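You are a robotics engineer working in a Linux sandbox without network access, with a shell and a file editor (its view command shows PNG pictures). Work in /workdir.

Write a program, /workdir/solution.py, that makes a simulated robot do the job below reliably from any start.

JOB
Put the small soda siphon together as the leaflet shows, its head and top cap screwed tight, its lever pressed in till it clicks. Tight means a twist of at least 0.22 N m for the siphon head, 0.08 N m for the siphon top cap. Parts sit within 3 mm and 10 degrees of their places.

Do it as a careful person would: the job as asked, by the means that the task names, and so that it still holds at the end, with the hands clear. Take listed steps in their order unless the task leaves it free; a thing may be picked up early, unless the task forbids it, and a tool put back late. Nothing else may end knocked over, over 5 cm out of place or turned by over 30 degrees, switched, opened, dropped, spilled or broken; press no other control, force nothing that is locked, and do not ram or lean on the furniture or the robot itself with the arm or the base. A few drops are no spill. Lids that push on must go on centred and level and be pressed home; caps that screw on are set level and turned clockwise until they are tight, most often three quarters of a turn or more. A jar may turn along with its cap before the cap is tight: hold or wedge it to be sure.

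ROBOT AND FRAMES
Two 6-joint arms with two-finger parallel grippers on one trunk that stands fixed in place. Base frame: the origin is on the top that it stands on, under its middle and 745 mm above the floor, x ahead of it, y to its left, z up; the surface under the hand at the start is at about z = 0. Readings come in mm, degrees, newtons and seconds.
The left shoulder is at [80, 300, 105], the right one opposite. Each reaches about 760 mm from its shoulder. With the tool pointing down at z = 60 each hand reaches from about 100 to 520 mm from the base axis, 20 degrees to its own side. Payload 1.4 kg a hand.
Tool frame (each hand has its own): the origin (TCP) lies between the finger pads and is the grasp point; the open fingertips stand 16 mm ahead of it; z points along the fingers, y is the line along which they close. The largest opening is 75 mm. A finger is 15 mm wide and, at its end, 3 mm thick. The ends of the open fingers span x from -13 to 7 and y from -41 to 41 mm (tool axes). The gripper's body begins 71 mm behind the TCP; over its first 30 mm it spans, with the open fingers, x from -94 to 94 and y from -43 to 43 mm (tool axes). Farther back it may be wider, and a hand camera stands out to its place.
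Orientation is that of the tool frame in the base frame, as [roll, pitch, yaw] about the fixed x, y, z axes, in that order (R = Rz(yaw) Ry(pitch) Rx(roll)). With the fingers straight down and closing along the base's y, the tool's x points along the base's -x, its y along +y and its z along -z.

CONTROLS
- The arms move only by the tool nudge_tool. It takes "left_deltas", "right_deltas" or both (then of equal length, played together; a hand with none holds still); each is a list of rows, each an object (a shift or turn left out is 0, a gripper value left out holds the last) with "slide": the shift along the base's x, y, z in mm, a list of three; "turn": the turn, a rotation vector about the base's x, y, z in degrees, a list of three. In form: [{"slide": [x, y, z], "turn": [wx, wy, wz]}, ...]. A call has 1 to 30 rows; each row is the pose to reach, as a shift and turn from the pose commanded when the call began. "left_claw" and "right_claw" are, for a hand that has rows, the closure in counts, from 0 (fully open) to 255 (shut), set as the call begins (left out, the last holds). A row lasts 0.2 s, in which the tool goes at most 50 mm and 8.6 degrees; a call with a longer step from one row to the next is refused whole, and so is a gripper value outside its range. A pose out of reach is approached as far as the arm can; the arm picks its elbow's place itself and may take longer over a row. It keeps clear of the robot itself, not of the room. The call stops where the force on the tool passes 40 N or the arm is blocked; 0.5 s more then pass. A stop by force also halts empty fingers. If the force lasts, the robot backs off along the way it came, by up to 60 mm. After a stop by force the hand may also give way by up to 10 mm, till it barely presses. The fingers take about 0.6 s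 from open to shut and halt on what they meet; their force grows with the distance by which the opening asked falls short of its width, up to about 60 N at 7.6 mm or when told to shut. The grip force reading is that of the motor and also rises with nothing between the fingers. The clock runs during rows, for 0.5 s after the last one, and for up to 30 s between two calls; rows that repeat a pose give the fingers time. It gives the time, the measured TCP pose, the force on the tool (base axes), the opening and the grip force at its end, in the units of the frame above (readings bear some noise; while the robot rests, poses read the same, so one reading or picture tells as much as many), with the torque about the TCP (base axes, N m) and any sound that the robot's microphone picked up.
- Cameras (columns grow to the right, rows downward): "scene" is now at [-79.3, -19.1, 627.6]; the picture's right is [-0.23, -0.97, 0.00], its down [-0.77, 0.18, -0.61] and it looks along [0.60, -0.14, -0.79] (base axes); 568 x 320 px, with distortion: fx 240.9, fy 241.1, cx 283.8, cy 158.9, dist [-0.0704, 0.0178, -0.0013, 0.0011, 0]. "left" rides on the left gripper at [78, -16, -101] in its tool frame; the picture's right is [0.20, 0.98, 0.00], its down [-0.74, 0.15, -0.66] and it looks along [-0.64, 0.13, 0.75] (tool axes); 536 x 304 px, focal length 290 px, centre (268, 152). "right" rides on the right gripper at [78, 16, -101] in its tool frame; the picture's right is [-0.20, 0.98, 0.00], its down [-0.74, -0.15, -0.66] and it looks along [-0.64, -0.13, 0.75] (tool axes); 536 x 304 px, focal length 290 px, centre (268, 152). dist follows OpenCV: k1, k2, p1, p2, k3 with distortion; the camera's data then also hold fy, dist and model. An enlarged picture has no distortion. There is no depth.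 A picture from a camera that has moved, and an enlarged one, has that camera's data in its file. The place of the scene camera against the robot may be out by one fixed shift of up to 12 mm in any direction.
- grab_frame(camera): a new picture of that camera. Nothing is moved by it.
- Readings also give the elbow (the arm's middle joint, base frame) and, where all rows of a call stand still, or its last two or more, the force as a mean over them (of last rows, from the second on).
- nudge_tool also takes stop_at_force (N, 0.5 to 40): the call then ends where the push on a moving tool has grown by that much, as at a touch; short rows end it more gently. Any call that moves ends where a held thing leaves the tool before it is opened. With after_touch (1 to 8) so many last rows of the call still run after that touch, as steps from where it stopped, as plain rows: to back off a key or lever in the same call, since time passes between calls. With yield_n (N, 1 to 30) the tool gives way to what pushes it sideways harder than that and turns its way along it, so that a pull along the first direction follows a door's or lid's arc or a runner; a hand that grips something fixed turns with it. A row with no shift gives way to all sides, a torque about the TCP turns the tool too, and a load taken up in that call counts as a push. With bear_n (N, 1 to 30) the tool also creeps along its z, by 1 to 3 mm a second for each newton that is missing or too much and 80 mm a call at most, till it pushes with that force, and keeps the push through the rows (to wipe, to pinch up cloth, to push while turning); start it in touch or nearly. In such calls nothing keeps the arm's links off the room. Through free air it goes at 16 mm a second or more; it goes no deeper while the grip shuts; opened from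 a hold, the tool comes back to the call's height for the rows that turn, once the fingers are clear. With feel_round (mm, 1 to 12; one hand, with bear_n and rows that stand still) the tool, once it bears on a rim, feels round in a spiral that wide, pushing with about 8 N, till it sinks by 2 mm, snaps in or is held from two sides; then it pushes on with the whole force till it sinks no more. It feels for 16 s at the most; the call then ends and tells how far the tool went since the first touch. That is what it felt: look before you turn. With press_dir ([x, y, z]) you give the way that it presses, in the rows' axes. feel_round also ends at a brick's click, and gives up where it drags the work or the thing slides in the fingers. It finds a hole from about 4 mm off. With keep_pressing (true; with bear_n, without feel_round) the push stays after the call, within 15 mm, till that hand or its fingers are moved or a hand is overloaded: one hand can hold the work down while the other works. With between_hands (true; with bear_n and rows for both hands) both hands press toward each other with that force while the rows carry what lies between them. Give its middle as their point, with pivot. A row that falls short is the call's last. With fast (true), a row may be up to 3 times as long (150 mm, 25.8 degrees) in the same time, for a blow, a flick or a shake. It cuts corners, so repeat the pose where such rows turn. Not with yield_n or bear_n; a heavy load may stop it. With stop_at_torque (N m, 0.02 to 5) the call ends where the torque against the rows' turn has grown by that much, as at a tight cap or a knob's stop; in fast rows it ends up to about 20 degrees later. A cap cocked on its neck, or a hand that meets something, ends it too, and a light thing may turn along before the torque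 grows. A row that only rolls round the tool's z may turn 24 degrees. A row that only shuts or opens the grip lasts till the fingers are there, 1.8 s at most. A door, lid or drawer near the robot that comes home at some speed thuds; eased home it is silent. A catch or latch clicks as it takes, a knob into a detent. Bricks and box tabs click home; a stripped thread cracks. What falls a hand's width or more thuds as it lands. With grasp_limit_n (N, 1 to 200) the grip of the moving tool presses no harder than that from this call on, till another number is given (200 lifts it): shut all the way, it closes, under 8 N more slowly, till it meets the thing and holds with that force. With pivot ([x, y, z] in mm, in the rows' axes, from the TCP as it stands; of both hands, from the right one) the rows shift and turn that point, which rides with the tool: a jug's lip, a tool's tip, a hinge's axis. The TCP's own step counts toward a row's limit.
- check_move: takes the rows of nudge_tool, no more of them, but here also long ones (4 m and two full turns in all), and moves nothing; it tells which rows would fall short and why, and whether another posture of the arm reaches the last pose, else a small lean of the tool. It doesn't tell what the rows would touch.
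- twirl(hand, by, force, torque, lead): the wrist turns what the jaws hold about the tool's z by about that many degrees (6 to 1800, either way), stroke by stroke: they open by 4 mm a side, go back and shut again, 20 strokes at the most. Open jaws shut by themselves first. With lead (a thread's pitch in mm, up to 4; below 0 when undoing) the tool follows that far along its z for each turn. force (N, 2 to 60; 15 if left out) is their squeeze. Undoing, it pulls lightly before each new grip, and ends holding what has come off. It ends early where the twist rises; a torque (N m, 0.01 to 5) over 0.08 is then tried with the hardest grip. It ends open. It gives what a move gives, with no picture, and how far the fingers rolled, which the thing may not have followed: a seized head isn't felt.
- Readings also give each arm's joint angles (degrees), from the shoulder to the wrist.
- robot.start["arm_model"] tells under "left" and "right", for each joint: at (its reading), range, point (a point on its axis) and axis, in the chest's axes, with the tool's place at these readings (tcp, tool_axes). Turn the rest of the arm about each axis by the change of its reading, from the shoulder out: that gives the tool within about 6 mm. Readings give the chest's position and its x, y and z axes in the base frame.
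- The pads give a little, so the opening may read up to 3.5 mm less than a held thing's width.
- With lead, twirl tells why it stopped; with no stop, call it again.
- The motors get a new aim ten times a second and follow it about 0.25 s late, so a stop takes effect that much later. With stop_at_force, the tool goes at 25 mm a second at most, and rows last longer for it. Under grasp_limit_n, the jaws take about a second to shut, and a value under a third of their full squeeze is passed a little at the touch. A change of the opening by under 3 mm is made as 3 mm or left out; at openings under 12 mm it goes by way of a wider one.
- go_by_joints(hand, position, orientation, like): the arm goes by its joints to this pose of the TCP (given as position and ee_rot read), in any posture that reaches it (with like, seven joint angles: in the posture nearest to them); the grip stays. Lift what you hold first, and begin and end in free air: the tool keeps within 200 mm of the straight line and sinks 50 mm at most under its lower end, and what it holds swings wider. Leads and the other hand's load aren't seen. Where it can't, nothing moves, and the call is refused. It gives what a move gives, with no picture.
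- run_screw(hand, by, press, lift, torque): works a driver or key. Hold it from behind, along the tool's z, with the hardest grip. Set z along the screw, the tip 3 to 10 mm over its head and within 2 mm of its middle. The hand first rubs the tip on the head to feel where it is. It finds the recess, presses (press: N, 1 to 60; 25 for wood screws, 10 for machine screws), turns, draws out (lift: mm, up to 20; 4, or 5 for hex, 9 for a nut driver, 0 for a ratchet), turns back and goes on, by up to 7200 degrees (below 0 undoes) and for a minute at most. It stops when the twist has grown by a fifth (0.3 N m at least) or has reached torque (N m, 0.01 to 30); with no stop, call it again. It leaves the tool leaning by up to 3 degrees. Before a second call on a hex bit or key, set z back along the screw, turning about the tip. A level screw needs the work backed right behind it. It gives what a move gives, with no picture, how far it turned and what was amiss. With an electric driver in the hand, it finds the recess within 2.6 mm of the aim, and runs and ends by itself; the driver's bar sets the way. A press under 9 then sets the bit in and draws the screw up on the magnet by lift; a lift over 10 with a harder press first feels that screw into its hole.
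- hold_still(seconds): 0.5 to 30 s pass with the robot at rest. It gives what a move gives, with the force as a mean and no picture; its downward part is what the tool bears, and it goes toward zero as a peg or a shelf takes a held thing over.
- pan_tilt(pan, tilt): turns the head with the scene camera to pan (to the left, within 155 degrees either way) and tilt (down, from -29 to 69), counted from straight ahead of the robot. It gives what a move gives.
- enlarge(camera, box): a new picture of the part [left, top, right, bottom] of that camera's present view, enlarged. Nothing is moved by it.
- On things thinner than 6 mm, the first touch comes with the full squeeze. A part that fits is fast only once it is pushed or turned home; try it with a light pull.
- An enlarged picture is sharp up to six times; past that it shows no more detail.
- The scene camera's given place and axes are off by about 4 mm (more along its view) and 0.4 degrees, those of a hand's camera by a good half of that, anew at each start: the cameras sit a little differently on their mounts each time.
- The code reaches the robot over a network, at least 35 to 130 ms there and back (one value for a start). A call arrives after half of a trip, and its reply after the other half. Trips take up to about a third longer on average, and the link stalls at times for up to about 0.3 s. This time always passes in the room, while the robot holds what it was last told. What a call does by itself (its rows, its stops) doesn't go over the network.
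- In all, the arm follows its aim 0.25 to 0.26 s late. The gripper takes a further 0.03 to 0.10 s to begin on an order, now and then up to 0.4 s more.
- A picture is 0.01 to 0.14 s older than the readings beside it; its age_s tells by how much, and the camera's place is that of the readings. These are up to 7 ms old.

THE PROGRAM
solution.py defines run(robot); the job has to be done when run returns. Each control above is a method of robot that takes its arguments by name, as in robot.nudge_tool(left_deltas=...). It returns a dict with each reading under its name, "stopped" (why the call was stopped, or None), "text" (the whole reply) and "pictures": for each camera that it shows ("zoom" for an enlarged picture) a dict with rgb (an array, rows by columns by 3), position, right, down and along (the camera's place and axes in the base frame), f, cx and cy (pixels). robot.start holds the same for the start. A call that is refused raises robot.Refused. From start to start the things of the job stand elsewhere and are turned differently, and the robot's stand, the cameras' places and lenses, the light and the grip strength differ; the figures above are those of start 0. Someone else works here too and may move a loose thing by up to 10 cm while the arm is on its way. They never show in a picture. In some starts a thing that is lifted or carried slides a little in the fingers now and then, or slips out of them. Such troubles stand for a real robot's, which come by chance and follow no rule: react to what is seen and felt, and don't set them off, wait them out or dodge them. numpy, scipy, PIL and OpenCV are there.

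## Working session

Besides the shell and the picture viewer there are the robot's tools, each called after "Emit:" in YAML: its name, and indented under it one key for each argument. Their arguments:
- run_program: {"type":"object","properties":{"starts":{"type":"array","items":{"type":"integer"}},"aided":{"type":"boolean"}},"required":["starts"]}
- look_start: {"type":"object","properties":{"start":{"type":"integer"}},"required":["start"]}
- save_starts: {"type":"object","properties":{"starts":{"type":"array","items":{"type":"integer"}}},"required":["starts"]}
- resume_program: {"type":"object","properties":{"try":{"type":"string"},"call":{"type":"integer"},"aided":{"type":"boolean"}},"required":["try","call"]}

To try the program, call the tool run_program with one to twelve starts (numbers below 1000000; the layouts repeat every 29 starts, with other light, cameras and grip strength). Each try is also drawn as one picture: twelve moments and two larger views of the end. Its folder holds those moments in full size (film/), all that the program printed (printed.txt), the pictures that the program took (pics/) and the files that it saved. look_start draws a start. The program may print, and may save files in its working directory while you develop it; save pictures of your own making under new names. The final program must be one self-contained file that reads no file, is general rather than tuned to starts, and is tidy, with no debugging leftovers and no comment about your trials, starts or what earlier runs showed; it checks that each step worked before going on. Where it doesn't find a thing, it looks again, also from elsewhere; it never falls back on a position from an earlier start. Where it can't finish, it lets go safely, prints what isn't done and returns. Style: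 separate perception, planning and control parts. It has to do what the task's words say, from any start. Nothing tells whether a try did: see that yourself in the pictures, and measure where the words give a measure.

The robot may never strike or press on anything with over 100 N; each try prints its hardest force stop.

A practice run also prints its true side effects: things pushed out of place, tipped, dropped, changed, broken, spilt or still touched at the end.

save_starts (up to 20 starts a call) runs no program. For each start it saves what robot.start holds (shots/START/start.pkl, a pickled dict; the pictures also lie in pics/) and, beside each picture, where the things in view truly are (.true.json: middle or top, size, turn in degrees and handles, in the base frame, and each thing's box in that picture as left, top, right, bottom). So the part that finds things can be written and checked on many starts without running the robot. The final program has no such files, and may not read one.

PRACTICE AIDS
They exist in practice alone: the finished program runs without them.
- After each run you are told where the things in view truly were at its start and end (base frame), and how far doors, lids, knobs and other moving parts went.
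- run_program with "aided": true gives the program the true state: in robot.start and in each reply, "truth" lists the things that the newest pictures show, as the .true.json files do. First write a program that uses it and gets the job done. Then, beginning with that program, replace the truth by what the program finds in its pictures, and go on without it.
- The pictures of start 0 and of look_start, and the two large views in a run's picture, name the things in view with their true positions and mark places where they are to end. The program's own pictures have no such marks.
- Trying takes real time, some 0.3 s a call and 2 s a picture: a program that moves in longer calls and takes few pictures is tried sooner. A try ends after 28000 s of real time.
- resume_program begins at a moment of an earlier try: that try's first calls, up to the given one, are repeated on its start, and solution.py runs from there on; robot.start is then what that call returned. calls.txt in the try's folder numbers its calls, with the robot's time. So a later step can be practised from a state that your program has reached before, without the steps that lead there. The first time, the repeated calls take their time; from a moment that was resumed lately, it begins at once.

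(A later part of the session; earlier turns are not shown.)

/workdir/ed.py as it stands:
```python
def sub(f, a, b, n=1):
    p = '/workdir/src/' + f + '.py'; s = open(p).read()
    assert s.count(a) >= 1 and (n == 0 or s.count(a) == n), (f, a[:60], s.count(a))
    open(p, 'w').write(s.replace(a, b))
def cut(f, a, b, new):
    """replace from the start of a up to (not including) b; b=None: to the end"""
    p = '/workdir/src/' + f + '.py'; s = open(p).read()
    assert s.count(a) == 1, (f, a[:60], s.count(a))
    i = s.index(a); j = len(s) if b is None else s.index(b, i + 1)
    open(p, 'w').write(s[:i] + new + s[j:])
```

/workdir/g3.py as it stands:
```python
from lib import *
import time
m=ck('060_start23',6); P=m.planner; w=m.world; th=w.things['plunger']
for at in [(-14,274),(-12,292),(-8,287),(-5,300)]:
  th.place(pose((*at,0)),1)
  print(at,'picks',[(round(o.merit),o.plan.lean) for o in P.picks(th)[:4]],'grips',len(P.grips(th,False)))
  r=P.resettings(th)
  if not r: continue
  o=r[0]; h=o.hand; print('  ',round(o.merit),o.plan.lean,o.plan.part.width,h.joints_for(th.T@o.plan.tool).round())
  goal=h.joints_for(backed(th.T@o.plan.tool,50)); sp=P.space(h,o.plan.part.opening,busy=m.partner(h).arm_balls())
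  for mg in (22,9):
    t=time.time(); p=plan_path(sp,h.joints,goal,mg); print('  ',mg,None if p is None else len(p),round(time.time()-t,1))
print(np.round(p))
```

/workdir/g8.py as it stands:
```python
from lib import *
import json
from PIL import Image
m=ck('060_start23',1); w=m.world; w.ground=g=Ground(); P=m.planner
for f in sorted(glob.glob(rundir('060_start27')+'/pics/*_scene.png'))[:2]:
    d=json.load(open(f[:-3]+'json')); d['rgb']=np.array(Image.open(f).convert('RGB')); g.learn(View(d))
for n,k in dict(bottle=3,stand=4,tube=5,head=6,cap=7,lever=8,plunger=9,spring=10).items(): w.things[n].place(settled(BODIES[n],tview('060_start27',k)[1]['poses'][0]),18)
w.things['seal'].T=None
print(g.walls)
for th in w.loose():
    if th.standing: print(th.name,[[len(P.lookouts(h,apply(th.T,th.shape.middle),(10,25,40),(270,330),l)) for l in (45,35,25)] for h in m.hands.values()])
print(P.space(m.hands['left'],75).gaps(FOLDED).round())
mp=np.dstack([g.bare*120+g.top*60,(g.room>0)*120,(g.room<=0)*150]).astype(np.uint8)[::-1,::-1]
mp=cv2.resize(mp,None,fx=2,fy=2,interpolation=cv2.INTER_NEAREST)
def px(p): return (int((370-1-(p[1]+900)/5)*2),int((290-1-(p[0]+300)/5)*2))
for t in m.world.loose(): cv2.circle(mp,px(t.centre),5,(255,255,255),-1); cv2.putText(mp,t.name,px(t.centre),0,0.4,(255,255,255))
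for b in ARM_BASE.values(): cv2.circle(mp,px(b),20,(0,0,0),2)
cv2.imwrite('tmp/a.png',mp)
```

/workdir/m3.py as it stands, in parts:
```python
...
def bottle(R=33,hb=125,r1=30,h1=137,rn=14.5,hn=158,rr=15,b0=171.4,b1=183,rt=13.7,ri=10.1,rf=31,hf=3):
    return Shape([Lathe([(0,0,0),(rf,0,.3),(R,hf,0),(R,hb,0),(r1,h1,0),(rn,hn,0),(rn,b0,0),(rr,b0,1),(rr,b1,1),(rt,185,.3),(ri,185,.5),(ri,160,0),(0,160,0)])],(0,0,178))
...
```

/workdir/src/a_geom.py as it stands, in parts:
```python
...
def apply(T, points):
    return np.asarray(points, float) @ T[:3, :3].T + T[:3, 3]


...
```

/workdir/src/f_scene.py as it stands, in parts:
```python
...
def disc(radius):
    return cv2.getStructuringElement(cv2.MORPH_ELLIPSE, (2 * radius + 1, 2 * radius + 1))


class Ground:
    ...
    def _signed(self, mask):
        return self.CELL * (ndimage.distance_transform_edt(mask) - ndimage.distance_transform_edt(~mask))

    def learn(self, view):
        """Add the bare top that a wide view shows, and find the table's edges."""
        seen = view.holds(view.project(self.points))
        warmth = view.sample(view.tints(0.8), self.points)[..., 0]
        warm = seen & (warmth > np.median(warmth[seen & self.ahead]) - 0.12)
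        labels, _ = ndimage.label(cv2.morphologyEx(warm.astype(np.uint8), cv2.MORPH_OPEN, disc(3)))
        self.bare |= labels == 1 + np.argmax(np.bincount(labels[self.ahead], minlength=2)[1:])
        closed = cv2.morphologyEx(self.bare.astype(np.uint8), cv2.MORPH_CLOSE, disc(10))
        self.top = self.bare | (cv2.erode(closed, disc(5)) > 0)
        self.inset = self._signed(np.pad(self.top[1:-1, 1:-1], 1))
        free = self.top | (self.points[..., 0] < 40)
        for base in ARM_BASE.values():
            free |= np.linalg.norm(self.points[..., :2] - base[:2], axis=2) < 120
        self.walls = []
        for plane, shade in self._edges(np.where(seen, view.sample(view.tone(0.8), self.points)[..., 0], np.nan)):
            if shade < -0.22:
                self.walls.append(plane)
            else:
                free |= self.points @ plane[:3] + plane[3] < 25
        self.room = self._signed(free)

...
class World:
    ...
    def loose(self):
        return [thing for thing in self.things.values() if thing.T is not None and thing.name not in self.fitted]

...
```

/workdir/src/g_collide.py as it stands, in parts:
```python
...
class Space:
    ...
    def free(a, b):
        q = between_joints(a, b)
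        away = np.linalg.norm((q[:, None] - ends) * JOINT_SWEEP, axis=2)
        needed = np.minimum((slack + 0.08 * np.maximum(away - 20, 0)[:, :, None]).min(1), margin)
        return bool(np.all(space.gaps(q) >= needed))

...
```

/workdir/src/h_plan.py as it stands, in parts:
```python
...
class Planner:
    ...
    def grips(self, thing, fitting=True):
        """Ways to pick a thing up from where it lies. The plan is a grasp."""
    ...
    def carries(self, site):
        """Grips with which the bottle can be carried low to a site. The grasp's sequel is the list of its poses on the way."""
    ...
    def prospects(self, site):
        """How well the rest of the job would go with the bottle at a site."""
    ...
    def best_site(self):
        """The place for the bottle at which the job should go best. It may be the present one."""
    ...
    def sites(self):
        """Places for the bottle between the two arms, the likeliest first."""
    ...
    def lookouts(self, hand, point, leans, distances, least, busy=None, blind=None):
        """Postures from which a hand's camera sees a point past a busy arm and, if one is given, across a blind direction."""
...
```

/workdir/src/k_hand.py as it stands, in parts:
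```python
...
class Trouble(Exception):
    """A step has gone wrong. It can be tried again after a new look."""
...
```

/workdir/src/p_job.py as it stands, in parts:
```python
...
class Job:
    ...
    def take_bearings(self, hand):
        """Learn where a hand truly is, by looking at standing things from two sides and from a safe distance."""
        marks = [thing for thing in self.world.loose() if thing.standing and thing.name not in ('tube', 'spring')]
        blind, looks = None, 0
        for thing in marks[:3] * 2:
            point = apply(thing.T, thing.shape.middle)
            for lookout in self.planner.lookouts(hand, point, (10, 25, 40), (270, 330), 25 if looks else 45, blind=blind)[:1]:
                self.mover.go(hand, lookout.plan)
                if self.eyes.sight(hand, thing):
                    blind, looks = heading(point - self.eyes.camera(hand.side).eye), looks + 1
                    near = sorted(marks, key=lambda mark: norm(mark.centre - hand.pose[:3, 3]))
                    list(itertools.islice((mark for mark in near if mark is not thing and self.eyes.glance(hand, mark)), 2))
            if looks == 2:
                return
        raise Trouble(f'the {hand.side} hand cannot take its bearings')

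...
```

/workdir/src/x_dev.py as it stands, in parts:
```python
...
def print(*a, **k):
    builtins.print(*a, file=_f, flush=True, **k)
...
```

```bash
cd /workdir && cat > e1.py <<'E'
from ed import *
sub('f_scene', """        self.room = self._signed(free)""", """        self.room = self._signed(cv2.morphologyEx(free.astype(np.uint8), cv2.MORPH_CLOSE, disc(5)) > 0)""")
E
python3 e1.py && python3 g8.py && cat src/f_sight.py src/f_survey.py
```

```text
[array([ -1.  ,  -0.02,   0.  , 584.51])]
bottle [[0, 0, 0], [0, 0, 0]]
stand [[10, 14, 21], [0, 0, 0]]
tube [[3, 3, 3], [0, 0, 0]]
cap [[0, 0, 0], [14, 14, 16]]
lever [[16, 18, 19], [19, 21, 21]]
plunger [[0, 0, 0], [2, 3, 3]]
spring [[20, 24, 25], [20, 20, 21]]
[[117. 177. 509.  57. 454. 229. 215. 267. 156. 261. 249. 155. 130. 187.  92. 224.  46.]]


# =====================================================================================
# Perception: taking pictures and measuring in them
# =====================================================================================

def corners_of(balls):
    """Points that span some balls."""
    return (balls[:, None, :3] + balls[:, None, 3:] * np.vstack([np.eye(3), -np.eye(3)])).reshape(-1, 3)


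class Eyes:
    """The three cameras. A hand's camera is placed by the calibration and by the look of its own fingers."""

    def __init__(self, link, hands, calibration, world):
        self.link, self.hands, self.calibration, self.world = link, hands, calibration, world
        self.whole = {name: View(picture) for name, picture in link.readings['pictures'].items()}
        self.mounts = {side: inv(link.poses[side]) @ self.whole[side].frame for side in SIDES}
        self.scene_shift, self.scene_marks = np.zeros(3), []

    def measure_mount(self, hand):
        """Find a camera's place on its hand from the open fingers. Tells whether they were seen well."""
        view = View(self.link.call('grab_frame', camera=hand.side)['pictures'][hand.side], self.mounts[hand.side])
        shape = finger_shape(hand.opening, edges=True).around(view.eye)
        fits = [refine([view], shape, pose(start), np.eye(4), stiffness(2.5, 0.2, 0.2), (12, 8, 5, 3, 2, 1.5))
                for start in [(0, 0, 0), (3, 0, 3), (-3, 0, -3), (3, 0, -3), (-3, 0, 3)]]
        best = max(fits, key=lambda fit: fit.score)
        trace('mount', view, [(shape, best.T)], best)
        if best.score > 0.7:
            self.mounts[hand.side] = inv(best.T) @ view.frame
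        return best.score > 0.7

    def camera(self, name):
        """A camera as it stands now, for working out what it would show."""
        if name in SIDES:
            self.whole[name].frame = self.hands[name].pose @ self.mounts[name]
        return self.whole[name]

    def commands(self, name, point):
        """Whether a camera has a point in view, with no arm in between."""
        camera = self.camera(name)
        arms = [hand.arm_balls(bare=True) for hand in self.hands.values() if hand.side != name]
        return camera.holds(camera.project(point), 8) and not Balls(np.vstack(arms)).hides(point[None], camera.eye)[0]

    def picture(self, name, points=None, margin=0.0):
        """A new view, enlarged to show the points with a margin of so many millimetres."""
        box = None
        if points is not None:
            camera = self.camera(name)
            pixels = camera.project(points)
            scale = camera.scale(np.mean(points, 0))
            half = (pixels.max(0) - pixels.min(0)) / 2 + margin * scale
            half = camera.size / 2 * np.clip(np.max(2 * half / camera.size), max(scale, 1.0) / 6, 1)
            middle = np.clip((pixels.max(0) + pixels.min(0)) / 2, half, camera.size - half)
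            if half[0] < 0.45 * camera.size[0]:
                box = [round(float(v), 1) for v in np.clip(np.r_[middle - half, middle + half], 0, np.tile(camera.size, 2))]
        reply = self.link.call('enlarge', camera=name, box=box) if box else self.link.call('grab_frame', camera=name)
        view = View(reply['pictures']['zoom' if box else name])
        if name in SIDES:
            view.frame = self.hands[name].pose @ self.mounts[name]
        else:
            view.frame = shifted(view.frame, self.scene_shift)
            self.whole[name] = self.whole[name] if box else view
        view.covers = [(finger_shape(hand.opening), hand.pose) for hand in sorted(self.hands.values(), key=lambda hand: hand.side != name)
                       if hand.side == name or points is not None and norm(hand.pose[:3, 3] - np.mean(points, 0)) < 130]
        return view

    def note(self, thing, T, camera, view):
        """Take down where a search has found a thing."""
        if camera == 'scene':
            thing.place(T, self.scene_doubt)
            thing.scene_ray = view.eye - self.scene_shift, unit(apply(T, thing.shape.middle) - view.eye)
        else:
            shift, lean = self.calibration.doubt(camera, self.hands[camera].joints)
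            thing.place(T, min(25.0, 4 + 2 * shift + math.radians(2 * lean) * norm(T[:3, 3] - view.eye)))
        thing.landmark = None

    @property
    def scene_doubt(self):
        return (18.0, 11.0, 8.0, 6.0)[min(len(self.scene_marks), 3)]

    def _follow_landmarks(self):
        """Bring the landmarks' things, the scene camera's place and the things that only it has seen up to date."""
        H, g = np.eye(3) / 9.0 ** 2, np.zeros(3)
        for (eye, ray), mark, height in self.scene_marks:
            weight = (np.eye(3) - np.outer(ray, ray)) / 3.0 ** 2
            H, g = H + weight, g + weight @ (np.append(self.calibration.landmarks[mark]['place'], height) - eye)
        self.scene_shift = np.linalg.solve(H, g)
        for thing in self.world.loose():
            middle = apply(thing.T, thing.shape.middle)
            if thing.landmark is not None:
                thing.T = shifted(thing.T, np.append(self.calibration.landmarks[thing.landmark]['place'] - middle[:2], 0))
            elif thing.scene_ray is not None:
                eye, ray = thing.scene_ray[0] + self.scene_shift, thing.scene_ray[1]
                thing.T, thing.doubt = shifted(thing.T, eye + ray * (middle[2] - eye[2]) / ray[2] - middle), self.scene_doubt

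    def sight(self, hand, thing, reach=None):
        """Find a thing on the table near where it was, with a hand's camera. Tells whether it was there."""
        slack = 2.5 * self.calibration.doubt(hand.side, hand.joints)[0]
        reach = thing.doubt + 4 + slack if reach is None else reach
        shape = self.world.siphon_shape() if thing is self.world.bottle else thing.shape
        balls = self.world.balls_of(thing)
        view = self.picture(hand.side, corners_of(balls[balls[:, 2] > balls[:, 2].max() - 70]), reach)
        if hand.load:
            view.covers.append((hand.load.shape, hand.pose @ hand.load.in_hand))
        steady = thing.standing and thing.name not in ('tube', 'spring')
        middle, turns = apply(thing.T, shape.middle), (0,)
        if thing.doubt > 5 and thing.name == 'spring':
            turns = range(0, 360, 30)
        elif thing.doubt > 5 and not (thing.body.round and thing.standing):
            turns = (0, -8, 8, -16, 16)
        guesses = [turned(thing.T, rot_z(turn), middle) for turn in turns]
        sight = unit(middle - view.eye)
        K = stiffness(reach, 0.1 if thing.name == 'tube' and thing.standing else 4, 1 if thing is self.world.bottle else 20, rise=reach if steady or sight[2] > -0.5 else 0.1 + slack / 8)
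        if not steady and sight[2] > -0.5:
            K[:3, :3] += np.outer(sight, sight) / (0.3 * thing.doubt) ** 2
        fit = locate([view], shape, guesses, reach, K, tries=8 if thing.name == 'spring' else 4)
        trace('sight ' + thing.name, view, [(shape, fit.T)], fit)
        if fit.score < (0.33 if thing.name in ('tube', 'spring') else 0.42):
            return False
        before, ray, mark = hand.pose, thing.scene_ray, None
        if steady:
            fit.covariance[:3, :3] += np.outer(middle - view.eye, middle - view.eye) * 0.006 ** 2
            mark = self.calibration.add(hand.side, hand.joints, fit, shape.middle, thing.landmark)
        T = hand.pose @ inv(before) @ fit.T
        thing.place(T if mark is None and thing is not self.world.bottle else settled(thing.body, T), 1.0)
        if mark is not None and ray is not None and norm(apply(thing.T, shape.middle) - middle) < 30:
            self.scene_marks.append((ray, mark, thing.shape.middle[2]))
        thing.landmark, thing.dim, thing.tumbled = mark, False, False
        self._follow_landmarks()
        return True

    def glance(self, hand, thing):
        """Sight a thing if it lies well within the view of a hand's camera. Tells whether it was seen."""
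        camera, middle = self.camera(hand.side), apply(thing.T, thing.shape.middle)
        fingers = Balls(moved_balls(hand.pose, hand.balls()))
        return (40 < camera.depth(middle) < 450 and camera.holds(camera.project(middle), 30)
                and not fingers.hides(middle[None], camera.eye)[0] and self.sight(hand, thing))

    def inspect(self, hand, reach=5.0):
        """Measure how a hand holds its load. Tells whether the load was seen."""
        thing, guess, across = hand.load, hand.pose @ hand.load.in_hand, hand.pose[:3, 1]
        balls = moved_balls(guess, thing.body.balls)
        view = self.picture(hand.side, corners_of(balls[np.linalg.norm(balls[:, :3] - hand.pose[:3, 3], axis=1) < 75]), reach + 2)
        guesses = [turned(hand.pose @ thing.in_hand, rot(across * turn), hand.pose[:3, 3]) for turn in ((0, -6, 6) if reach < 8 else range(-36, 37, 6))]
        fit = locate([view], thing.shape, guesses, reach, stiffness(reach, 1.5, 5, across, rise=0.8))
        trace('inspect ' + thing.name, view, [(thing.shape, fit.T)], fit)
        seen = fit.score > (0.33 if thing.name in ('tube', 'spring') else 0.4)
        if seen:
            print('   in hand change', rotvec(inv(hand.pose) @ fit.T @ inv(thing.in_hand)), apply(inv(hand.pose) @ fit.T, thing.part.grip) - apply(thing.in_hand, thing.part.grip))
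            thing.in_hand = inv(hand.pose) @ fit.T
        return seen

    def aligned(self, name, siphon, points, margin, covers=()):
        """A view of some points, its camera shifted so that it shows the siphon where that is reckoned to be; or None."""
        T, wide = self.world.bottle.T, self.scene_doubt + 3 if name == 'scene' else 4.0 + self.world.bottle.doubt
        if not self.commands(name, apply(T, siphon.middle - 4 * EZ)):
            return None
        view = self.picture(name, points, max(wide, margin))
        fit = locate([view], siphon, [T], wide, stiffness(wide, 1, 3), covers)
        trace(f'siphon {name}', view, [(siphon, fit.T)], fit)
        if fit.count < 40 or fit.count * (fit.score - 0.32) < 5:
            return None
        move = apply(T, siphon.middle) - apply(fit.T, siphon.middle)
        view.frame = shifted(view.frame, move)
        if name in SIDES:
            view.covers[0] = view.covers[0][0], shifted(view.covers[0][1], move)
        return view

    def over_siphon(self, name, thing, guess, mouth, reach):
        """An aligned view of a part over the siphon's mouth, or None."""
        siphon, T = self.world.siphon_shape(thing.name), self.world.bottle.T
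        low = apply(T, (0, 0, min(mouth, siphon.middle[2] + 3) - 20))
        top = guess[:3, 3] + EZ * max(55 if thing.name == 'tube' else 16, mouth + 12 - guess[2, 3])
        view = self.aligned(name, siphon.around(mouth * EZ), np.array([low, top]), reach, [(thing.shape, guess)])
        if view is not None:
            view.covers.append((siphon, T))
        return view

    def find_spout(self, cameras):
        """Measure which way the head's spout points. Tells whether the cameras showed that."""
        bottle, head = self.world.bottle, self.world.bottle.T @ self.world.fitted['head']
        siphon, points = self.world.siphon_shape().around(215 * EZ), apply(head, np.vstack([50 * CIRCLE + 20 * EZ, 60 * EZ]))
        loads = [(hand.load.shape, hand.pose @ hand.load.in_hand) for hand in self.hands.values() if hand.load]
        views = list(filter(None, (self.aligned(name, siphon, points, 5.0, loads) for name in cameras)))
        for view in views:
            view.covers += loads + [(self.world.siphon_shape('head'), bottle.T)]
        fit = spin_search(views, SHAPES['spout'], head) if views else None
        if fit is not None:
            bottle.T, bottle.oriented = pose(bottle.T[:3, 3], rot_z(heading(fit.T[:3, 0]))), True
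        return fit is not None

    def compare(self, thing, views, guess, gate, reach):
        """A part's pose over the siphon, from the first two of some views that agree on it from different sides; or None."""
        spot = EZ * max(0.0, gate - 12 - guess[2, 3])
        shape, place, earlier = thing.shape.around(spot), apply(guess, spot), []
        for view in filter(None, views):
            sight = unit(place - view.eye)
            fit = locate([view], shape, [guess], reach, stiffness(reach, 2, 2, sight, rise=1.5))
            trace('single', view, [(shape, fit.T)], fit)
            if fit.score < 0.3:
                continue
            weight = (np.eye(3) - np.outer(sight, sight)) / 0.3 ** 2
            pull = weight @ (apply(fit.T, spot) - place)
            for first, first_sight, first_weight, first_pull in earlier:
                if norm(cross(sight, first_sight)) > 0.5:
                    move = np.linalg.solve(weight + first_weight + np.diag([reach ** -2, reach ** -2, 1.5 ** -2]), pull + first_pull)
                    fit = refine([first, view], shape, shifted(guess, move), K=stiffness(1.5, 1.0, 3.0), reaches=(5, 3, 2, 1.5))
                    scores = [judge([one], shape, fit.T)[0] for one in (first, view)]
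                    print('   compare', apply(fit.T, spot) - place, rotvec(fit.T[:3, :3] @ guess[:3, :3].T), np.array(scores))
                    if min(scores) > 0.3:
                        return fit.T
            earlier.append((view, sight, weight, pull))
        return None

    def seated(self, thing, cameras, guess):
        """The pose of a part that sits on the siphon's axis at about a guessed height, by the first camera that sees it; or None."""
        mouth = min(thing.part.gates[-1], guess[2, 3] + 10) if thing.name != 'tube' else thing.part.gates[0]
        turns = range(0, 360, 30) if thing.name == 'spring' else (0,)
        for name in cameras:
            view = self.over_siphon(name, thing, guess, mouth, 14.0 if thing.name != 'head' else 30.0)
            if view is not None:
                shape = thing.shape.around(EZ * max(0.0, mouth - guess[2, 3]))
                fit = locate([view], shape, [guess @ pose(rotation=rot_z(turn)) for turn in turns], 6.0, stiffness(0.5, 1.5, 10, rise=6))
                trace('seated ' + thing.name, view, [(shape, fit.T)], fit)
                if fit.score > 0.4 and norm((apply(fit.T, shape.middle) - apply(guess, shape.middle))[:2]) < 3:
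                    return fit.T
        return None


# =====================================================================================
# Perception: searching the table for things
# =====================================================================================

BASE_PLATES = [(x, side * y, 0, 16) for side in (-1, 1) for x in (28, 60, 92) for y in range(210, 400, 22)]
ROBOT_BALLS = np.array(BASE_PLATES + [(0, 0, z, 52) for z in (0, 40)] + [(-z / 8, 0, z, 32) for z in range(60, 420, 30)]
                       + [(*base[:2], z, 52) for base in ARM_BASE.values() for z in (20, 60, 100)], float)


def likeness(tints, tint):
    """Which tints, taken against the table's, are of a thing's kind."""
    along, across = (tints @ axis / (tint @ tint) for axis in (tint, np.array([-tint[1], tint[0]])))
    return (along > 0.5) & (along < 2.2) & (np.abs(across) < 0.14 * along + 0.04 / norm(tint))


class Survey:
    """Finds things by their colour, and makes sure of them by their shape."""

    def __init__(self, eyes):
        self.eyes, self.world, self.ground = eyes, eyes.world, eyes.world.ground

    def against_table(self, view):
        """A view's tints, less those of the bare table round about."""
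        tints, points = view.tints(0.6 if view.dist is not None else 1.0), self.ground.points[self.ground.bare]
        points = points[view.holds(view.project(points)) & ((points - view.eye) @ view.frame[:3, 2] > 50)]
        if len(points) < 20:
            return tints * 0
        tints = tints - np.median(view.sample(tints, points[::1 + len(points) // 5000]), 0)
        bare = (np.linalg.norm(tints, axis=2) < 0.11).astype(np.float32)
        weight = cv2.blur(bare, (61, 61)) + 0.02
        return tints - cv2.blur(tints * bare[..., None], (61, 61)) / weight[..., None]

    def in_the_way(self, thing):
        """The balls of the robot and of the other things."""
        others = [self.world.balls_of(other) for other in self.world.loose() if other is not thing]
        return np.vstack([ROBOT_BALLS] + [hand.arm_balls() for hand in self.eyes.hands.values()] + others)

    def spots(self, view, thing):
        """The pixels at the middles of the patches that could be a thing, the likeliest first."""
        body, tints = thing.body, self.against_table(view)
        mask = likeness(tints, body.tint)
        if norm(body.tint) < 0.3:
            mask &= ~view.shadow(self.in_the_way(thing), 5.0)
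            mask &= ~ndimage.binary_dilation(np.linalg.norm(tints, axis=2) > 0.5, iterations=2)
        else:
            mask &= ~view.shadow(np.vstack([np.zeros((0, 4))] + [self.world.balls_of(other) for other in self.world.loose()
                                                                 if other is not thing and other.body.tint @ body.tint > 0]), 2.0)
        count, _, stats, middles = cv2.connectedComponentsWithStats(cv2.morphologyEx(mask.astype(np.uint8), cv2.MORPH_CLOSE, disc(1)))
        found = []
        for pixels, middle in zip(stats[1:, cv2.CC_STAT_AREA], middles[1:]):
            point = view.on_level(middle, min(body.centre[2], body.area / 100))
            share = pixels / view.scale(point) ** 2 / body.area
            near = min(norm((point - base)[:2]) for base in ARM_BASE.values()) < 720
            if near and pixels >= 3 and 0.2 < share < 3.5 and self.ground.lookup(self.ground.inset, point) > 4:
                found.append((abs(math.log(share)), middle))
        return [middle for _, middle in sorted(found, key=lambda spot: spot[0])[:4]]

    def examine(self, camera, thing, usual, unusual=()):
        """Fit a thing near any of some guessed poses, in an enlarged view. Its merit is that of its edges and of its colour."""
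        body, reach = thing.body, 8 + thing.body.radius / 5
        shape = self.world.siphon_shape().around(body.centre) if thing is self.world.bottle else body.shape.around(body.centre)
        balls = self.world.own_balls(thing)
        view = self.eyes.picture(camera, np.vstack([corners_of(moved_balls(T, balls)) for T in [*usual, *unusual]]), reach)
        screen = Balls(self.in_the_way(thing))
        view.covers = [(screen, np.eye(4))]
        fits = [locate([view], shape, guesses, reach, stiffness(reach, 1.5, 15, rise=1.0), tries=min(8, 2 * len(guesses)))
                for guesses in (usual, unusual) if guesses]
        fit = fits[-1] if fits[-1].score > fits[0].score + 0.06 else fits[0]
        inner = apply(fit.T, body.balls[:, :3])
        inner = inner[~screen.hides(inner, view.eye)]
        patches = cv2.dilate(likeness(self.against_table(view), body.tint).astype(np.float32), disc(math.ceil(view.scale(fit.position))))
        coloured = view.sample(patches, inner).mean() if len(inner) else 0.0
        trace(f'examine {thing.name} c{coloured:.2f}', view, [(shape, fit.T)], fit)
        trust = 0.6 if any(norm(apply(fit.T, body.centre) - decoy) < 30 for decoy in thing.decoys) else 1.0
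        return fit.score * min(1.0, 0.3 + coloured) * min(1.0, fit.count / 20) * trust, fit.T

    @staticmethod
    def guesses(view, body, pixel, rests):
        found = []
        for rest in rests:
            centre = view.on_level(pixel, apply(rest, body.centre)[2])
            for yaw in (0,) if body.round and abs(rest[2, 2]) > 0.99 else range(0, 360, 15):
                T = pose(rotation=rot_z(yaw)) @ rest
                found.append(shifted(T, centre - apply(T, body.centre)))
        return found

    def search(self, camera, view, thing):
        """Look for a thing in a view. Tells whether it was found."""
        body, stand, trials = thing.body, self.world.things['stand'], []
        kinds = [body.usual, body.unusual] if thing.tumbled else [body.usual]
        if thing.name == 'tube':
            kinds, trials = [body.unusual], [[[stand.T @ body.usual[0]]]] if stand.T is not None else []
        trials += [[self.guesses(view, body, pixel, rests) for rests in kinds] for pixel in self.spots(view, thing)]
        best, needed = (0.0, None), 0.25 if thing.name in ('tube', 'spring') else 0.3
        for guesses in trials:
            best = max(best, self.examine(camera, thing, *guesses), key=lambda result: result[0])
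            if best[0] > needed + 0.25:
                break
        if best[0] > needed:
            self.eyes.note(thing, settled(body, best[1]), camera, view)
            thing.dim = bool(body.unusual) and (thing.tumbled or best[0] < needed + 0.22)
        return best[0] > needed

    def find(self, camera, things, closely=False):
        """Search a camera's whole view for some things, and if asked its enlarged parts, too. Gives those still missing."""
        view = self.eyes.picture(camera)
        things = [thing for thing in things if not self.search(camera, view, thing)]
        for x, y in itertools.product((130, 430), (0, 330, -330)) if closely else ():
            if things:
                view = self.eyes.picture(camera, [(x + 170 * a, y + 180 * b, 0) for a in (-1, 1) for b in (-1, 1)])
                things = [thing for thing in things if not self.search(camera, view, thing)]
        return things

    def vanished(self):
        """The things whose places the scene camera shows to be bare now."""
        view = self.eyes.picture('scene')
        tints, gone = self.against_table(view), []
        for thing in self.world.loose():
            points = apply(thing.T, thing.body.balls[:, :3])
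            clear = view.holds(view.project(points)) & ~Balls(self.in_the_way(thing) + (0, 0, 0, 8)).hides(points, view.eye)
            if thing.name != 'tube' and clear.mean() > 0.6:
                near = ndimage.binary_dilation(likeness(tints * 1.4, thing.body.tint) | likeness(tints, thing.body.tint), iterations=2)
                if view.sample(near.astype(np.float32), points[clear]).mean() < 0.4:
                    gone.append(thing)
        return gone

    def hiding_places(self):
        """Points of the table at which to look for a missing thing: first behind the tall things, then all over."""
        camera = self.eyes.camera('scene')
        points = [camera.on_level(camera.project(thing.centre), 0) for thing in self.world.loose() if thing.centre[2] > 50]
        points += [np.array([x, y, 0.0]) for y in (0, 220, -220, 440, -440) for x in (300, 480, 120)]
        return [point for point in points if self.ground.lookup(self.ground.inset, point) > -20]
```

```bash
cd /workdir && cat > e1.py <<'E'
from ed import *
sub('p_job', """        for thing in marks[:3] * 2:
            point = apply(thing.T, thing.shape.middle)
            for lookout in self.planner.lookouts(hand, point, (10, 25, 40), (270, 330), 25 if looks else 45, blind=blind)[:1]:""",
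"""        for least, thing in itertools.product((45, 35), marks):
            point = apply(thing.T, thing.shape.middle)
            for lookout in self.planner.lookouts(hand, point, (10, 25, 40), (270, 330), 25 if looks else least, blind=blind)[:1]:""")
sub('p_job', """        raise Trouble(f'the {hand.side} hand cannot take its bearings')""", """        if not looks:
            raise Trouble(f'the {hand.side} hand cannot take its bearings')""")
E
python3 e1.py && python3 g3.py; cat >> g8.py <<'E'
import time
t=time.time(); w.bottle.doubt=2
for th in w.loose(): th.doubt=4
print('bottle grips',[(round(o.merit),o.hand.side,o.plan.lean) for o in P.grips(w.bottle)[:6]])
print('site',P.best_site(),time.time()-t)
for s in P.sites()[:6]: print(s,[round(o.merit) for o in P.carries(s)],round(P.prospects(s)))
E
python3 g8.py | tail -9; cat src/x_dev.py; cat src/c_parts.py
```

```text
(-14, 274) picks [] grips 8
   70 -24 14 [-127.   -8.  145.   63.    8.  -22.]
   22 14 1.7
   9 10 1.6
(-12, 292) picks [] grips 6
   58 -24 14 [-140.   -9.  146.   64.    7.  -20.]
   22 10 1.6
   9 13 1.6
(-8, 287) picks [] grips 1
   42 -32 14 [-126.   -2.  145.   65.   10.  -19.]
   22 11 1.7
   9 14 2.5
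(-5, 300) picks [] grips 0
[[ -31.   -0.  143.  -48.   48.    2.]
 [ -27.   -8.  137.  -20.   39.   -3.]
 [ -31.  -13.  121.   -3.   24.   -1.]
 [ -38.  -12.  110.   -5.   17.    3.]
 [ -42.  -11.  104.   -6.   13.    5.]
 [ -43.  -18.   83.   23.    7.    5.]
 [-100.  -12.   43.   79.   -0.    0.]
 [-109.  -17.   45.   76.  -12.   -1.]
 [-135.  -17.   46.   81.   -4.   -9.]
 [-143.  -15.   53.   63.   13.  -12.]
 [-127.  -13.   84.   50.    5.   -5.]
 [-126.  -12.   98.   47.   12.  -21.]
 [-125.  -10.  112.   52.   15.  -27.]
 [-123.   -4.  135.   78.    9.  -17.]]
[[117. 177. 509.  57. 454. 229. 215. 267. 156. 261. 249. 155. 130. 187.  92. 224.  46.]]
bottle grips [(31, 'left', 60), (30, 'left', 60), (15, 'left', 68), (14, 'left', -60), (8, 'left', 60), (4, 'left', -68)]
site [ 21.98 532.64   0.  ] 13.645031213760376
[300.   0.   0.] [] -62
[340.   0.   0.] [] -64
[260.   0.   0.] [] -63
[320.  40.   0.] [] -62
[300. -40.   0.] [] -63
[340. -40.   0.] [] -63


import pickle, os, builtins
np.set_printoptions(precision=2, suppress=True, linewidth=200)
_f = open('out.txt', 'w')
def print(*a, **k):
    builtins.print(*a, file=_f, flush=True, **k)
os.makedirs('tr', exist_ok=True); _n = [0]
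def trace(tag, view, items, fit=None):
    _n[0] += 1; k = 1.5
    im = cv2.resize(view.rgb[..., ::-1], None, fx=k, fy=k, interpolation=cv2.INTER_CUBIC)
    for shape, T in items:
        e = Edges(view, shape, T, spacing=6)
        if len(e):
            for p in e.pixels(T)[0]: cv2.circle(im, tuple(int(v) for v in np.round(((p+.5)*k-.5)*16)), 14, (0,255,0), -1, cv2.LINE_AA, 4)
    text = f'{_n[0]} {tag}' + (f' {fit.score:.2f} n{fit.count:.0f}' if fit else '')
    cv2.putText(im, text, (3, 18), 0, 0.6, (0,255,255), 2); cv2.imwrite(f'tr/{_n[0]:03d}.jpg', im)
    pickle.dump(dict(tag=tag, rgb=view.rgb, frame=view.frame, f=view.f, centre=view.centre, dist=view.dist, poses=[T for _, T in items], covers=[T for _, T in view.covers], fit=fit and (fit.score, fit.T)), open(f'tr/{_n[0]:03d}.pkl', 'wb'))
    print('  #', text, *([fit.position, 'axis', np.degrees(fit.axis[:2])] if fit else []))
NAMES = {'bottle':'small siphon bottle','seal':'neck seal','tube':'dip tube','head':'siphon head','plunger':'valve plunger','lever':'siphon lever','spring':'valve spring','cap':'siphon top cap'}
def state(hand, tag=''):
    r = hand.link.readings
    print(f'{tag} t{r["clock"]} {hand.side} p', hand.pose[:3,3], 'lag', hand.lag, 'E', hand.effort(twisting=True), 'F', hand.force, 'M', hand.torque, 'w', hand.opening, r[hand.side+'_grip_force'], r['stopped'] if 'stopped' in r else '', {k: v for k, v in r.items() if not k.startswith(('left', 'right', 'chest', 'head pan', 'clock', 'text', 'pictures', 'stopped', 'truth'))})
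_calls = [0]; _call = Link.call; _truth = {}
def _counted(self, tool, **a):
    r = _call(self, tool, **a); _calls[0] += 1
    if r.get('heard'): print('  SOUND', _calls[0], r['heard'])
    if r.get('stopped'): print('  STOPPED', _calls[0], r['stopped'])
    for t in r.get('truth') or []:
        o = _truth.get(t['name'])
        if o is None or norm(np.subtract(o['centre'], t['centre'])) > 30: pass
        _truth[t['name']] = t
    return r
Link.call = _counted
class _P(pickle.Pickler):
    def persistent_id(s, o):
        if isinstance(o, type) and globals().get(o.__name__) is o and o.__module__ == Link.__module__: return ('cls', o.__name__)
        if isinstance(o, Part) and PARTS[o.name] is o: return ('part', o.name)
        if isinstance(o, Body): return ('body', o.name)
        if isinstance(o, Shape):
            for k, v in SHAPES.items():
                if v is o: return ('shape', k)
        if o is s.robot: return ('robot', 0)
class _U(pickle.Unpickler):
    def persistent_load(s, k): return s.robot if k[0] == 'robot' else {'cls': globals(), 'part': PARTS, 'body': BODIES, 'shape': SHAPES}[k[0]][k[1]]
import time; _t0 = time.time()
def checkpoint(job, title):
    m = job.mover; k = 12 - len(job.steps)
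    if k:
        for v in m.eyes.whole.values(): v._tone = {}
        m.link.call('hold_still', seconds=0.5)
        with open(f'ck_{k}.pkl', 'wb') as f:
            p = _P(f); p.robot = m.link.robot; p.dump((m, _calls[0]))
    print(f'===== STEP {k} {title}: call {_calls[0]} clock {m.link.readings["clock"]} real {time.time() - _t0:.0f} cpu {time.process_time():.0f}')
def resume(robot, run, k):
    import glob
    with open(glob.glob(f'/workdir/runs/{run}/ck_{k}.pkl')[0], 'rb') as f:
        u = _U(f); u.robot = robot; m, _calls[0] = u.load()
    real = globals()['Mover']; globals()['Mover'] = lambda robot: m
    job = Job(robot); globals()['Mover'] = real; job.steps = job.steps[k:]
    return job
_log = open('log.pkl', 'wb'); _send = Hand.send
def _logged(self, aims, **o):
    a0, q0 = self.aim, self.read; r = _send(self, aims, **o)
    pickle.dump(dict(side=self.side, a0=a0, q0=q0, aims=np.array(aims), q=self.read, F=self.force, M=self.torque, load=self.load and self.load.name, stopped=r['stopped'], o=o, w=self.opening, t=r['clock']), _log); _log.flush()
    return r
Hand.send = _logged
DROP = []; Thing.former = None
_travel = Hand.travel
def _dropping(self, corners, speed=36.0):
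    if self.load is not None and self.load.name in DROP:
        DROP.remove(self.load.name)
        path = np.vstack([between_joints(a, b, 8.0)[1:] for a, b in zip(corners, corners[1:])])
        rng = np.random.default_rng(int(abs(path.sum()) * 10)); k = int(len(path) * rng.uniform(0.1, 1.0))
        self.follow([self.aim] + list(path[:max(2, k)]), speed); claw = self.claw
        print('DROPPING', self.load.name, (self.pose @ self.load.in_hand)[:3, 3])
        self.set_claw(max(0, round(255 * (1 - (self.opening + 12) / 75)))); self.send([self.aim] * 2); self.set_claw(claw); self.send([self.aim] * 3)
        raise Trouble('dropped on purpose: ' + self.load.name)
    return _travel(self, corners, speed)
Hand.travel = _dropping
_run = run
def run(robot):
    import traceback
    try: (resume(robot, *RESUME).run if RESUME else lambda: _run(robot))()
    except Exception: print(traceback.format_exc()); builtins.print(traceback.format_exc()[-600:])
    builtins.print('\n'.join(l[:110] for l in open('out.txt').read().split('\n') if l.startswith(('Trouble', 'Not done', 'The siphon', '  STOPPED', 'no click', 'Traceback'))))
RESUME = None


# =====================================================================================
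# The parts. Each has its origin at its foot and z upward, as it sits in the siphon
# =====================================================================================

def _spout(*body):
    """The parts of the head that are not round: the spout and, opposite it, the slot for the lever."""
    course = [(14, 0, 25.5), (41.25, 0, 28.6), (46.25, 0, 26.7), (55.05, 0, 12.1)]
    spout = [rod(a, b, 4.65, end) for a, b, end in zip(course, course[1:], (0, 0, 1))]
    lines = [[(-12.6, -3.1, 46), (-12.6, 3.1, 46)]]
    for y in (-3.1, 3.1):
        lines += [[(-12.6, y, 46), (-12.6, y, 59)], [(-12.6, y, 59), (-8, y, 59)]]
    return Shape(list(body) + spout, (0, 0, 35), box(-20, -4, -3.1, 3.1, 46, 70) if body else None, lines)


def _lever():
    ring = Lathe([(3.1, 0, 0), (7, 0, 1), (7, 5, 1), (3.7, 5, 0.5), (3.1, 4.4, 1)])
    ends = [[(x, -6.7, 0.1), (x, 6.7, 0.1), (x, 6.7, top), (x, -6.7, top)] for x, top in ((20.7, 9.1), (58.8, 13.4))]
    return Shape([ring, box(6, 21, -2.45, 2.45, 0, 5), Block(*ends, 0.6)], (22, 0, 4))


_HUB = Lathe([(0, 25, 0), (15.3, 25, 0), (15.3, 1.2, 1), (16.3, 0, 0.6), (20, 0, 1), (20, 30, 1), (13, 33, 0.7),
              (13, 59, 1), (8.7, 59, 0.8), (8, 58, 0.4), (8, 34, 0), (0, 34, 0)])
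SHAPES = {
    'bottle': Shape([Lathe([(0, 0, 0), (31, 0, 0.3), (33, 3, 0), (33, 121, 0), (28.8, 137, 0), (14.1, 156.6, 0), (14.1, 172, 0),
                            (14.9, 172, 1), (14.9, 183.5, 0.7), (14.3, 185, 0.5), (9.3, 185, 0.4), (9, 160, 0), (0, 160, 0)])],
                    (0, 0, 178)),
    'seal': Shape([Lathe([(4.5, 0, 0), (8.5, 0, 1), (8.5, 6, 0), (14, 6, 1), (14, 11, 1), (5.6, 11, 0.7), (4.5, 10, 1)])], (0, 0, 8)),
    'tube': Shape([Lathe([(0, 0, 0), (2.8, 0, 1), (4, 4, 0), (4, 165, 0), (10.8, 165, 1), (10.8, 168, 1), (6, 168, 0.5), (6, 175, 0.5),
                          (5, 176, 0.5), (0, 176, 0)])], (0, 0, 168)),
    'head': _spout(_HUB),
    'hub': Shape([_HUB], (0, 0, 35)),
    'spout': Group([(_spout(), np.eye(4))], [(_spout(_HUB), np.eye(4))], (0, 0, 35)),
    'plunger': Shape([Lathe([(0, 0, 0), (6.8, 0, 1), (6.8, 3, 0), (7, 3, 1), (7, 12.2, 1), (2.55, 12.2, 0.5), (2.55, 37.1, 0.5),
                             (1.7, 38, 0.5), (0, 38, 0)])], (0, 0, 15)),
    'lever': _lever(),
    'spring': Shape([Coil(5.3, 0.75, [(0, 0.75), (0.75, 1.05), (5.2, 13.95), (5.95, 14.25)])], (0, 0, 7.5)),
    'spring hull': Shape([Lathe([(0, 0, 0), (6, 0, 0), (6, 15, 0), (0, 15, 0)])], (0, 0, 7.5)),
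    'cap': Shape([Lathe([(0, 0, 0), (17, 0, 1), (17, 23.2, 1), (12, 25.7, 0), (6, 27.4, 0), (0, 28, 0)])], (0, 0, 14)),
    'stand': Shape([Lathe([(0, 0, 0), (40, 0, 1), (40, 10, 0.5), (38, 12, 0.5), (21, 12, 0.5), (21, 50, 1), (5, 50, 0.5)])], (0, 0, 25)),
}


def finger_shape(opening, edges=False):
    """Both fingers in the tool's frame: as a cover for what lies behind them, or with the edges that their camera sees."""
    solids, lines = [], []
    for s in (-1, 1):
        def at(x, out, z):
            return x, s * (opening / 2 + out), z

        def section(back, z, inner, outer):
            return [at(back, inner, z), at(6.3, inner, z), at(6.3, outer, z), at(back, outer, z)]
        if edges:
            outer = [at(5.85, 2.75, 14.3), at(5.85, 7.5, -12.2), at(5.9, 25.1, -54.3), at(5.9, 25.1, -62.2)]
            lines += list(zip(outer, outer[1:]))
            if opening > 40:
                lines += [(at(5.85, -0.4, 14.3), at(-7.7, 0, 14.3)), (at(-7.7, 0, 14.3), at(-42, 1.65, -25.7))]
        else:
            middle = section(-31, -12, 0.5, 8.2)
            solids += [Block(section(-7.7, 15, -0.4, 3.2), middle, 0), Block(middle, section(-75, -62, 2.5, 29), 0)]
    return Shape(solids or [box(0, 1, 0, 1, -200, -199, 0)], (0, 0, -5), lines=lines)


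def _stack(radius, low, high, step=None):
    heights = np.linspace(low, high, max(2, int((high - low) / (step or 0.8 * radius)) + 2))
    return [(0, 0, z, radius) for z in heights]


def _wreath(radius, size, z, count=8):
    return [(*(radius - size) * direction(360 * k / count)[:2], z, size) for k in range(count)]


def _rest(height, tilt=0.0, roll=0.0):
    return pose((0, 0, height), rot_y(tilt) @ rot_z(roll))


class Body:
    """How a thing looks and lies: the balls that cover it, its tint against the table, its area in view and its resting poses.
    The first of these are the usual ones; from the awkward last ones it cannot be picked up for fitting."""

    def __init__(self, name, balls, tint, area, rests, centre, usual=1, awkward=0):
        self.name, self.shape, self.balls = name, SHAPES[name], np.array(balls, float)
        self.tint, self.area, self.rests, self.centre = np.array(tint), area, rests, np.array(centre, float)
        self.usual, self.unusual = rests[:usual], rests[usual:]
        self.handy = self.unusual if name == 'tube' else rests[:len(rests) - awkward]
        self.round = name not in ('head', 'lever')
        self.radius = float(np.max(np.linalg.norm(self.balls[:, :3] - self.centre, axis=1) + self.balls[:, 3]))


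BODIES = {body.name: body for body in [
    Body('bottle', _stack(34, 30, 118, 15) + _wreath(34, 12, 11) + [(0, 0, 140, 22)] + _stack(15.5, 160, 172) + _wreath(15.5, 6, 180, 6),
         tint=(-1.0, 0.14), area=8000, rests=[_rest(0)], centre=(0, 0, 80)),
    Body('stand', _wreath(40, 7, 6, 16) + _wreath(28, 9, 6) + _wreath(21, 10, 22, 6) + _wreath(21, 10, 42, 6),
         tint=(0.42, 0.07), area=4500, rests=[_rest(0)], centre=(0, 0, 18)),
    Body('tube', _stack(4.5, 4.5, 160, 8) + [(0, 0, 167, 11)],
         tint=(-0.17, 0), area=1500, rests=[_rest(12), _rest(3.8, 87.6)], centre=(0, 0, 100)),
    Body('head', _wreath(20.5, 9, 8) + _wreath(20.5, 9, 23) + _stack(13.5, 36, 47) + _wreath(13.5, 5, 55, 6)
         + [(26, 0, 26.5, 5), (35, 0, 27.5, 5), (44, 0, 28, 5), (49, 0, 22, 5), (53.5, 0, 14.5, 5.5)],
         tint=(-0.25, 0), area=2000, centre=(3, 0, 25), usual=4, awkward=1,
         rests=[_rest(26.5, 103.6, 69), _rest(26.5, 103.6, -69), _rest(20, 89.5, 73), _rest(20, 89.5, -73), _rest(0), _rest(59, 180)]),
    Body('cap', _wreath(17.3, 8, 7.5) + _wreath(17.3, 8, 18) + [(0, 0, 17, 11)],
         tint=(0.8, -0.44), area=1200, rests=[_rest(0), _rest(17, 90), _rest(28, 180)], centre=(0, 0, 14), awkward=1),
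    Body('lever', _wreath(7.2, 3, 2.5, 5) + [(11, 0, 2.5, 3.5), (17, 0, 2.5, 3.5)] + [(x, 0, 6.5, 7.5) for x in (26, 35, 44, 54)],
         tint=(0.8, -0.44), area=750, centre=(31, 0, 6), awkward=3,
         rests=[_rest(0), _rest(6.9, 90, 90), _rest(6.9, 90, -90), _rest(6.7, 173.6, 180)]),
    Body('seal', _wreath(14, 4, 7.5) + [(0, 0, 5.5, 5.5)],
         tint=(0.77, -0.21), area=550, rests=[_rest(0), _rest(14, 90), _rest(11, 180)], centre=(0, 0, 7), awkward=2),
    Body('plunger', [(0, 0, 6.5, 7.5)] + _stack(3, 15, 35, 5),
         tint=(0.97, 0.3), area=300, rests=[_rest(0), _rest(7, 90), _rest(9, 100)], centre=(0, 0, 13)),
    Body('spring', _wreath(7, 2.5, 2.5, 6) + _wreath(7, 2.5, 7.5, 6) + _wreath(7, 2.5, 12.5, 6),
         tint=(-0.2, 0), area=170, rests=[_rest(0), _rest(6, 90)], centre=(0, 0, 7.5)),
]}


class Part:
    """How a part is handled. Its grip point meets the tool's point depth. Heights are those of its foot on the standing
    bottle: where it sits in the end, the narrow gates that it passes on the way down, and where it is let go.
    The fingers may point so steeply against its axis, and close along a line with so much of its x, y and z."""

    def __init__(self, name, width, grip, depth, squeeze, leans=(), seat=0.0, gates=(), release=0.0, **more):
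        self.name, self.body = name, BODIES[name]
        self.width, self.grip, self.depth = width, np.array(grip, float), np.array(depth, float)
        self.squeeze, self.leans, self.seat, self.gates, self.release = squeeze, leans, seat, gates, release
        self.opening = more.get('opening', min(75.0, width + 22.0))
        self.standoff, self.lift = more.get('standoff', 50.0), more.get('lift', 25.0)
        self.steepest, self.slant = more.get('steepest', 110), more.get('slant', (1, 1, 0.05))
        self.weight, self.leeway = more.get('weight', 0.0), more.get('leeway', 2.0)
        self.pitch, self.firm = more.get('pitch', 0.0), more.get('firm', 0.0)


PARTS = {part.name: part for part in [
    Part('bottle', 66, (0, 0, 106), (-1, 0, 5), 50, (60, 68, 76), weight=3.8, standoff=70, lift=20),
    Part('seal', 28, (0, 0, 9.2), (2, 0, 12.5), 15, (26, 32, 38), seat=179, gates=(185,), release=181.5),
    Part('tube', 21.6, (0, 0, 166.5), (0, 0, 9), 30, (70, 76, 64), seat=25, gates=(190,), release=35, lift=60, leeway=12),
    Part('head', 26, (0, 0, 49), (-1, 0, 8), 58, (40, 50, 60), seat=172.5, gates=(201, 190), release=181, weight=0.7, pitch=3, firm=0.25, opening=44),
    Part('plunger', 5.1, (0, 0, 33.5), (1, 0, 10.5), 20, (36, 41, 47), seat=205, gates=(231.5,), release=209),
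    Part('lever', 13.2, (30, 0, 8), (1, 0, 12), 45, (36, 41, 47), seat=218, gates=(243, 231.5), release=222, slant=(0.05, 1, 0.05)),
    Part('spring', 12, (0, 0, 12), (1.5, 0, 11.5), 12, (36, 41, 47), seat=223, gates=(243,), release=227),
    Part('cap', 34, (0, 0, 21), (-1, 0, 7), 20, (38, 44, 52), seat=224, gates=(243, 231.5), release=228.5, pitch=1.5, firm=0.19, opening=50),
]}
SPARE_GRIPS = [
    Part('seal', 28, (0, 0, 6), (2, 0, 12.5), 15, opening=40, steepest=180),
    *[Part('tube', 8, (0, 0, z), (1, 0, 11), 30, opening=24, steepest=180) for z in (60, 105, 150)],
    Part('head', 40, (0, 0, 9), (-1, 0, 8), 45, opening=58, steepest=180, weight=0.7),
    Part('plunger', 14, (0, 0, 7), (1, 0, 11), 20, opening=26, steepest=180),
    Part('lever', 14, (0, 0, 4), (1, 0, 13), 30, opening=25, slant=(0.3, 1, 0.15)),
    Part('lever', 12.5, (45, 0, 6), (1, 0, 12), 45, opening=26, steepest=180, slant=(0.05, 1, 1)),
    Part('lever', 5, (11, 0, 2.5), (1, 0, 13), 30, opening=20, steepest=180, slant=(0.05, 1, 1)),
    Part('lever', 59, (26, 0, 3), (1, 0, 13), 20, opening=75, steepest=180, slant=(1, 0.05, 0.15)),
    Part('spring', 12, (0, 0, 9), (1.5, 0, 11.5), 12, opening=23, steepest=180),
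    Part('cap', 34, (0, 0, 10), (-1, 0, 9), 20, opening=46, steepest=180),
]
COVERED = {'head': ('seal', 'tube'), 'cap': ('plunger', 'spring')}
WITH_PLAY = {'lever': 'lever', 'spring': 'spring hull'}
ORDER = ('seal', 'tube', 'head', 'plunger', 'lever', 'spring', 'cap')
```

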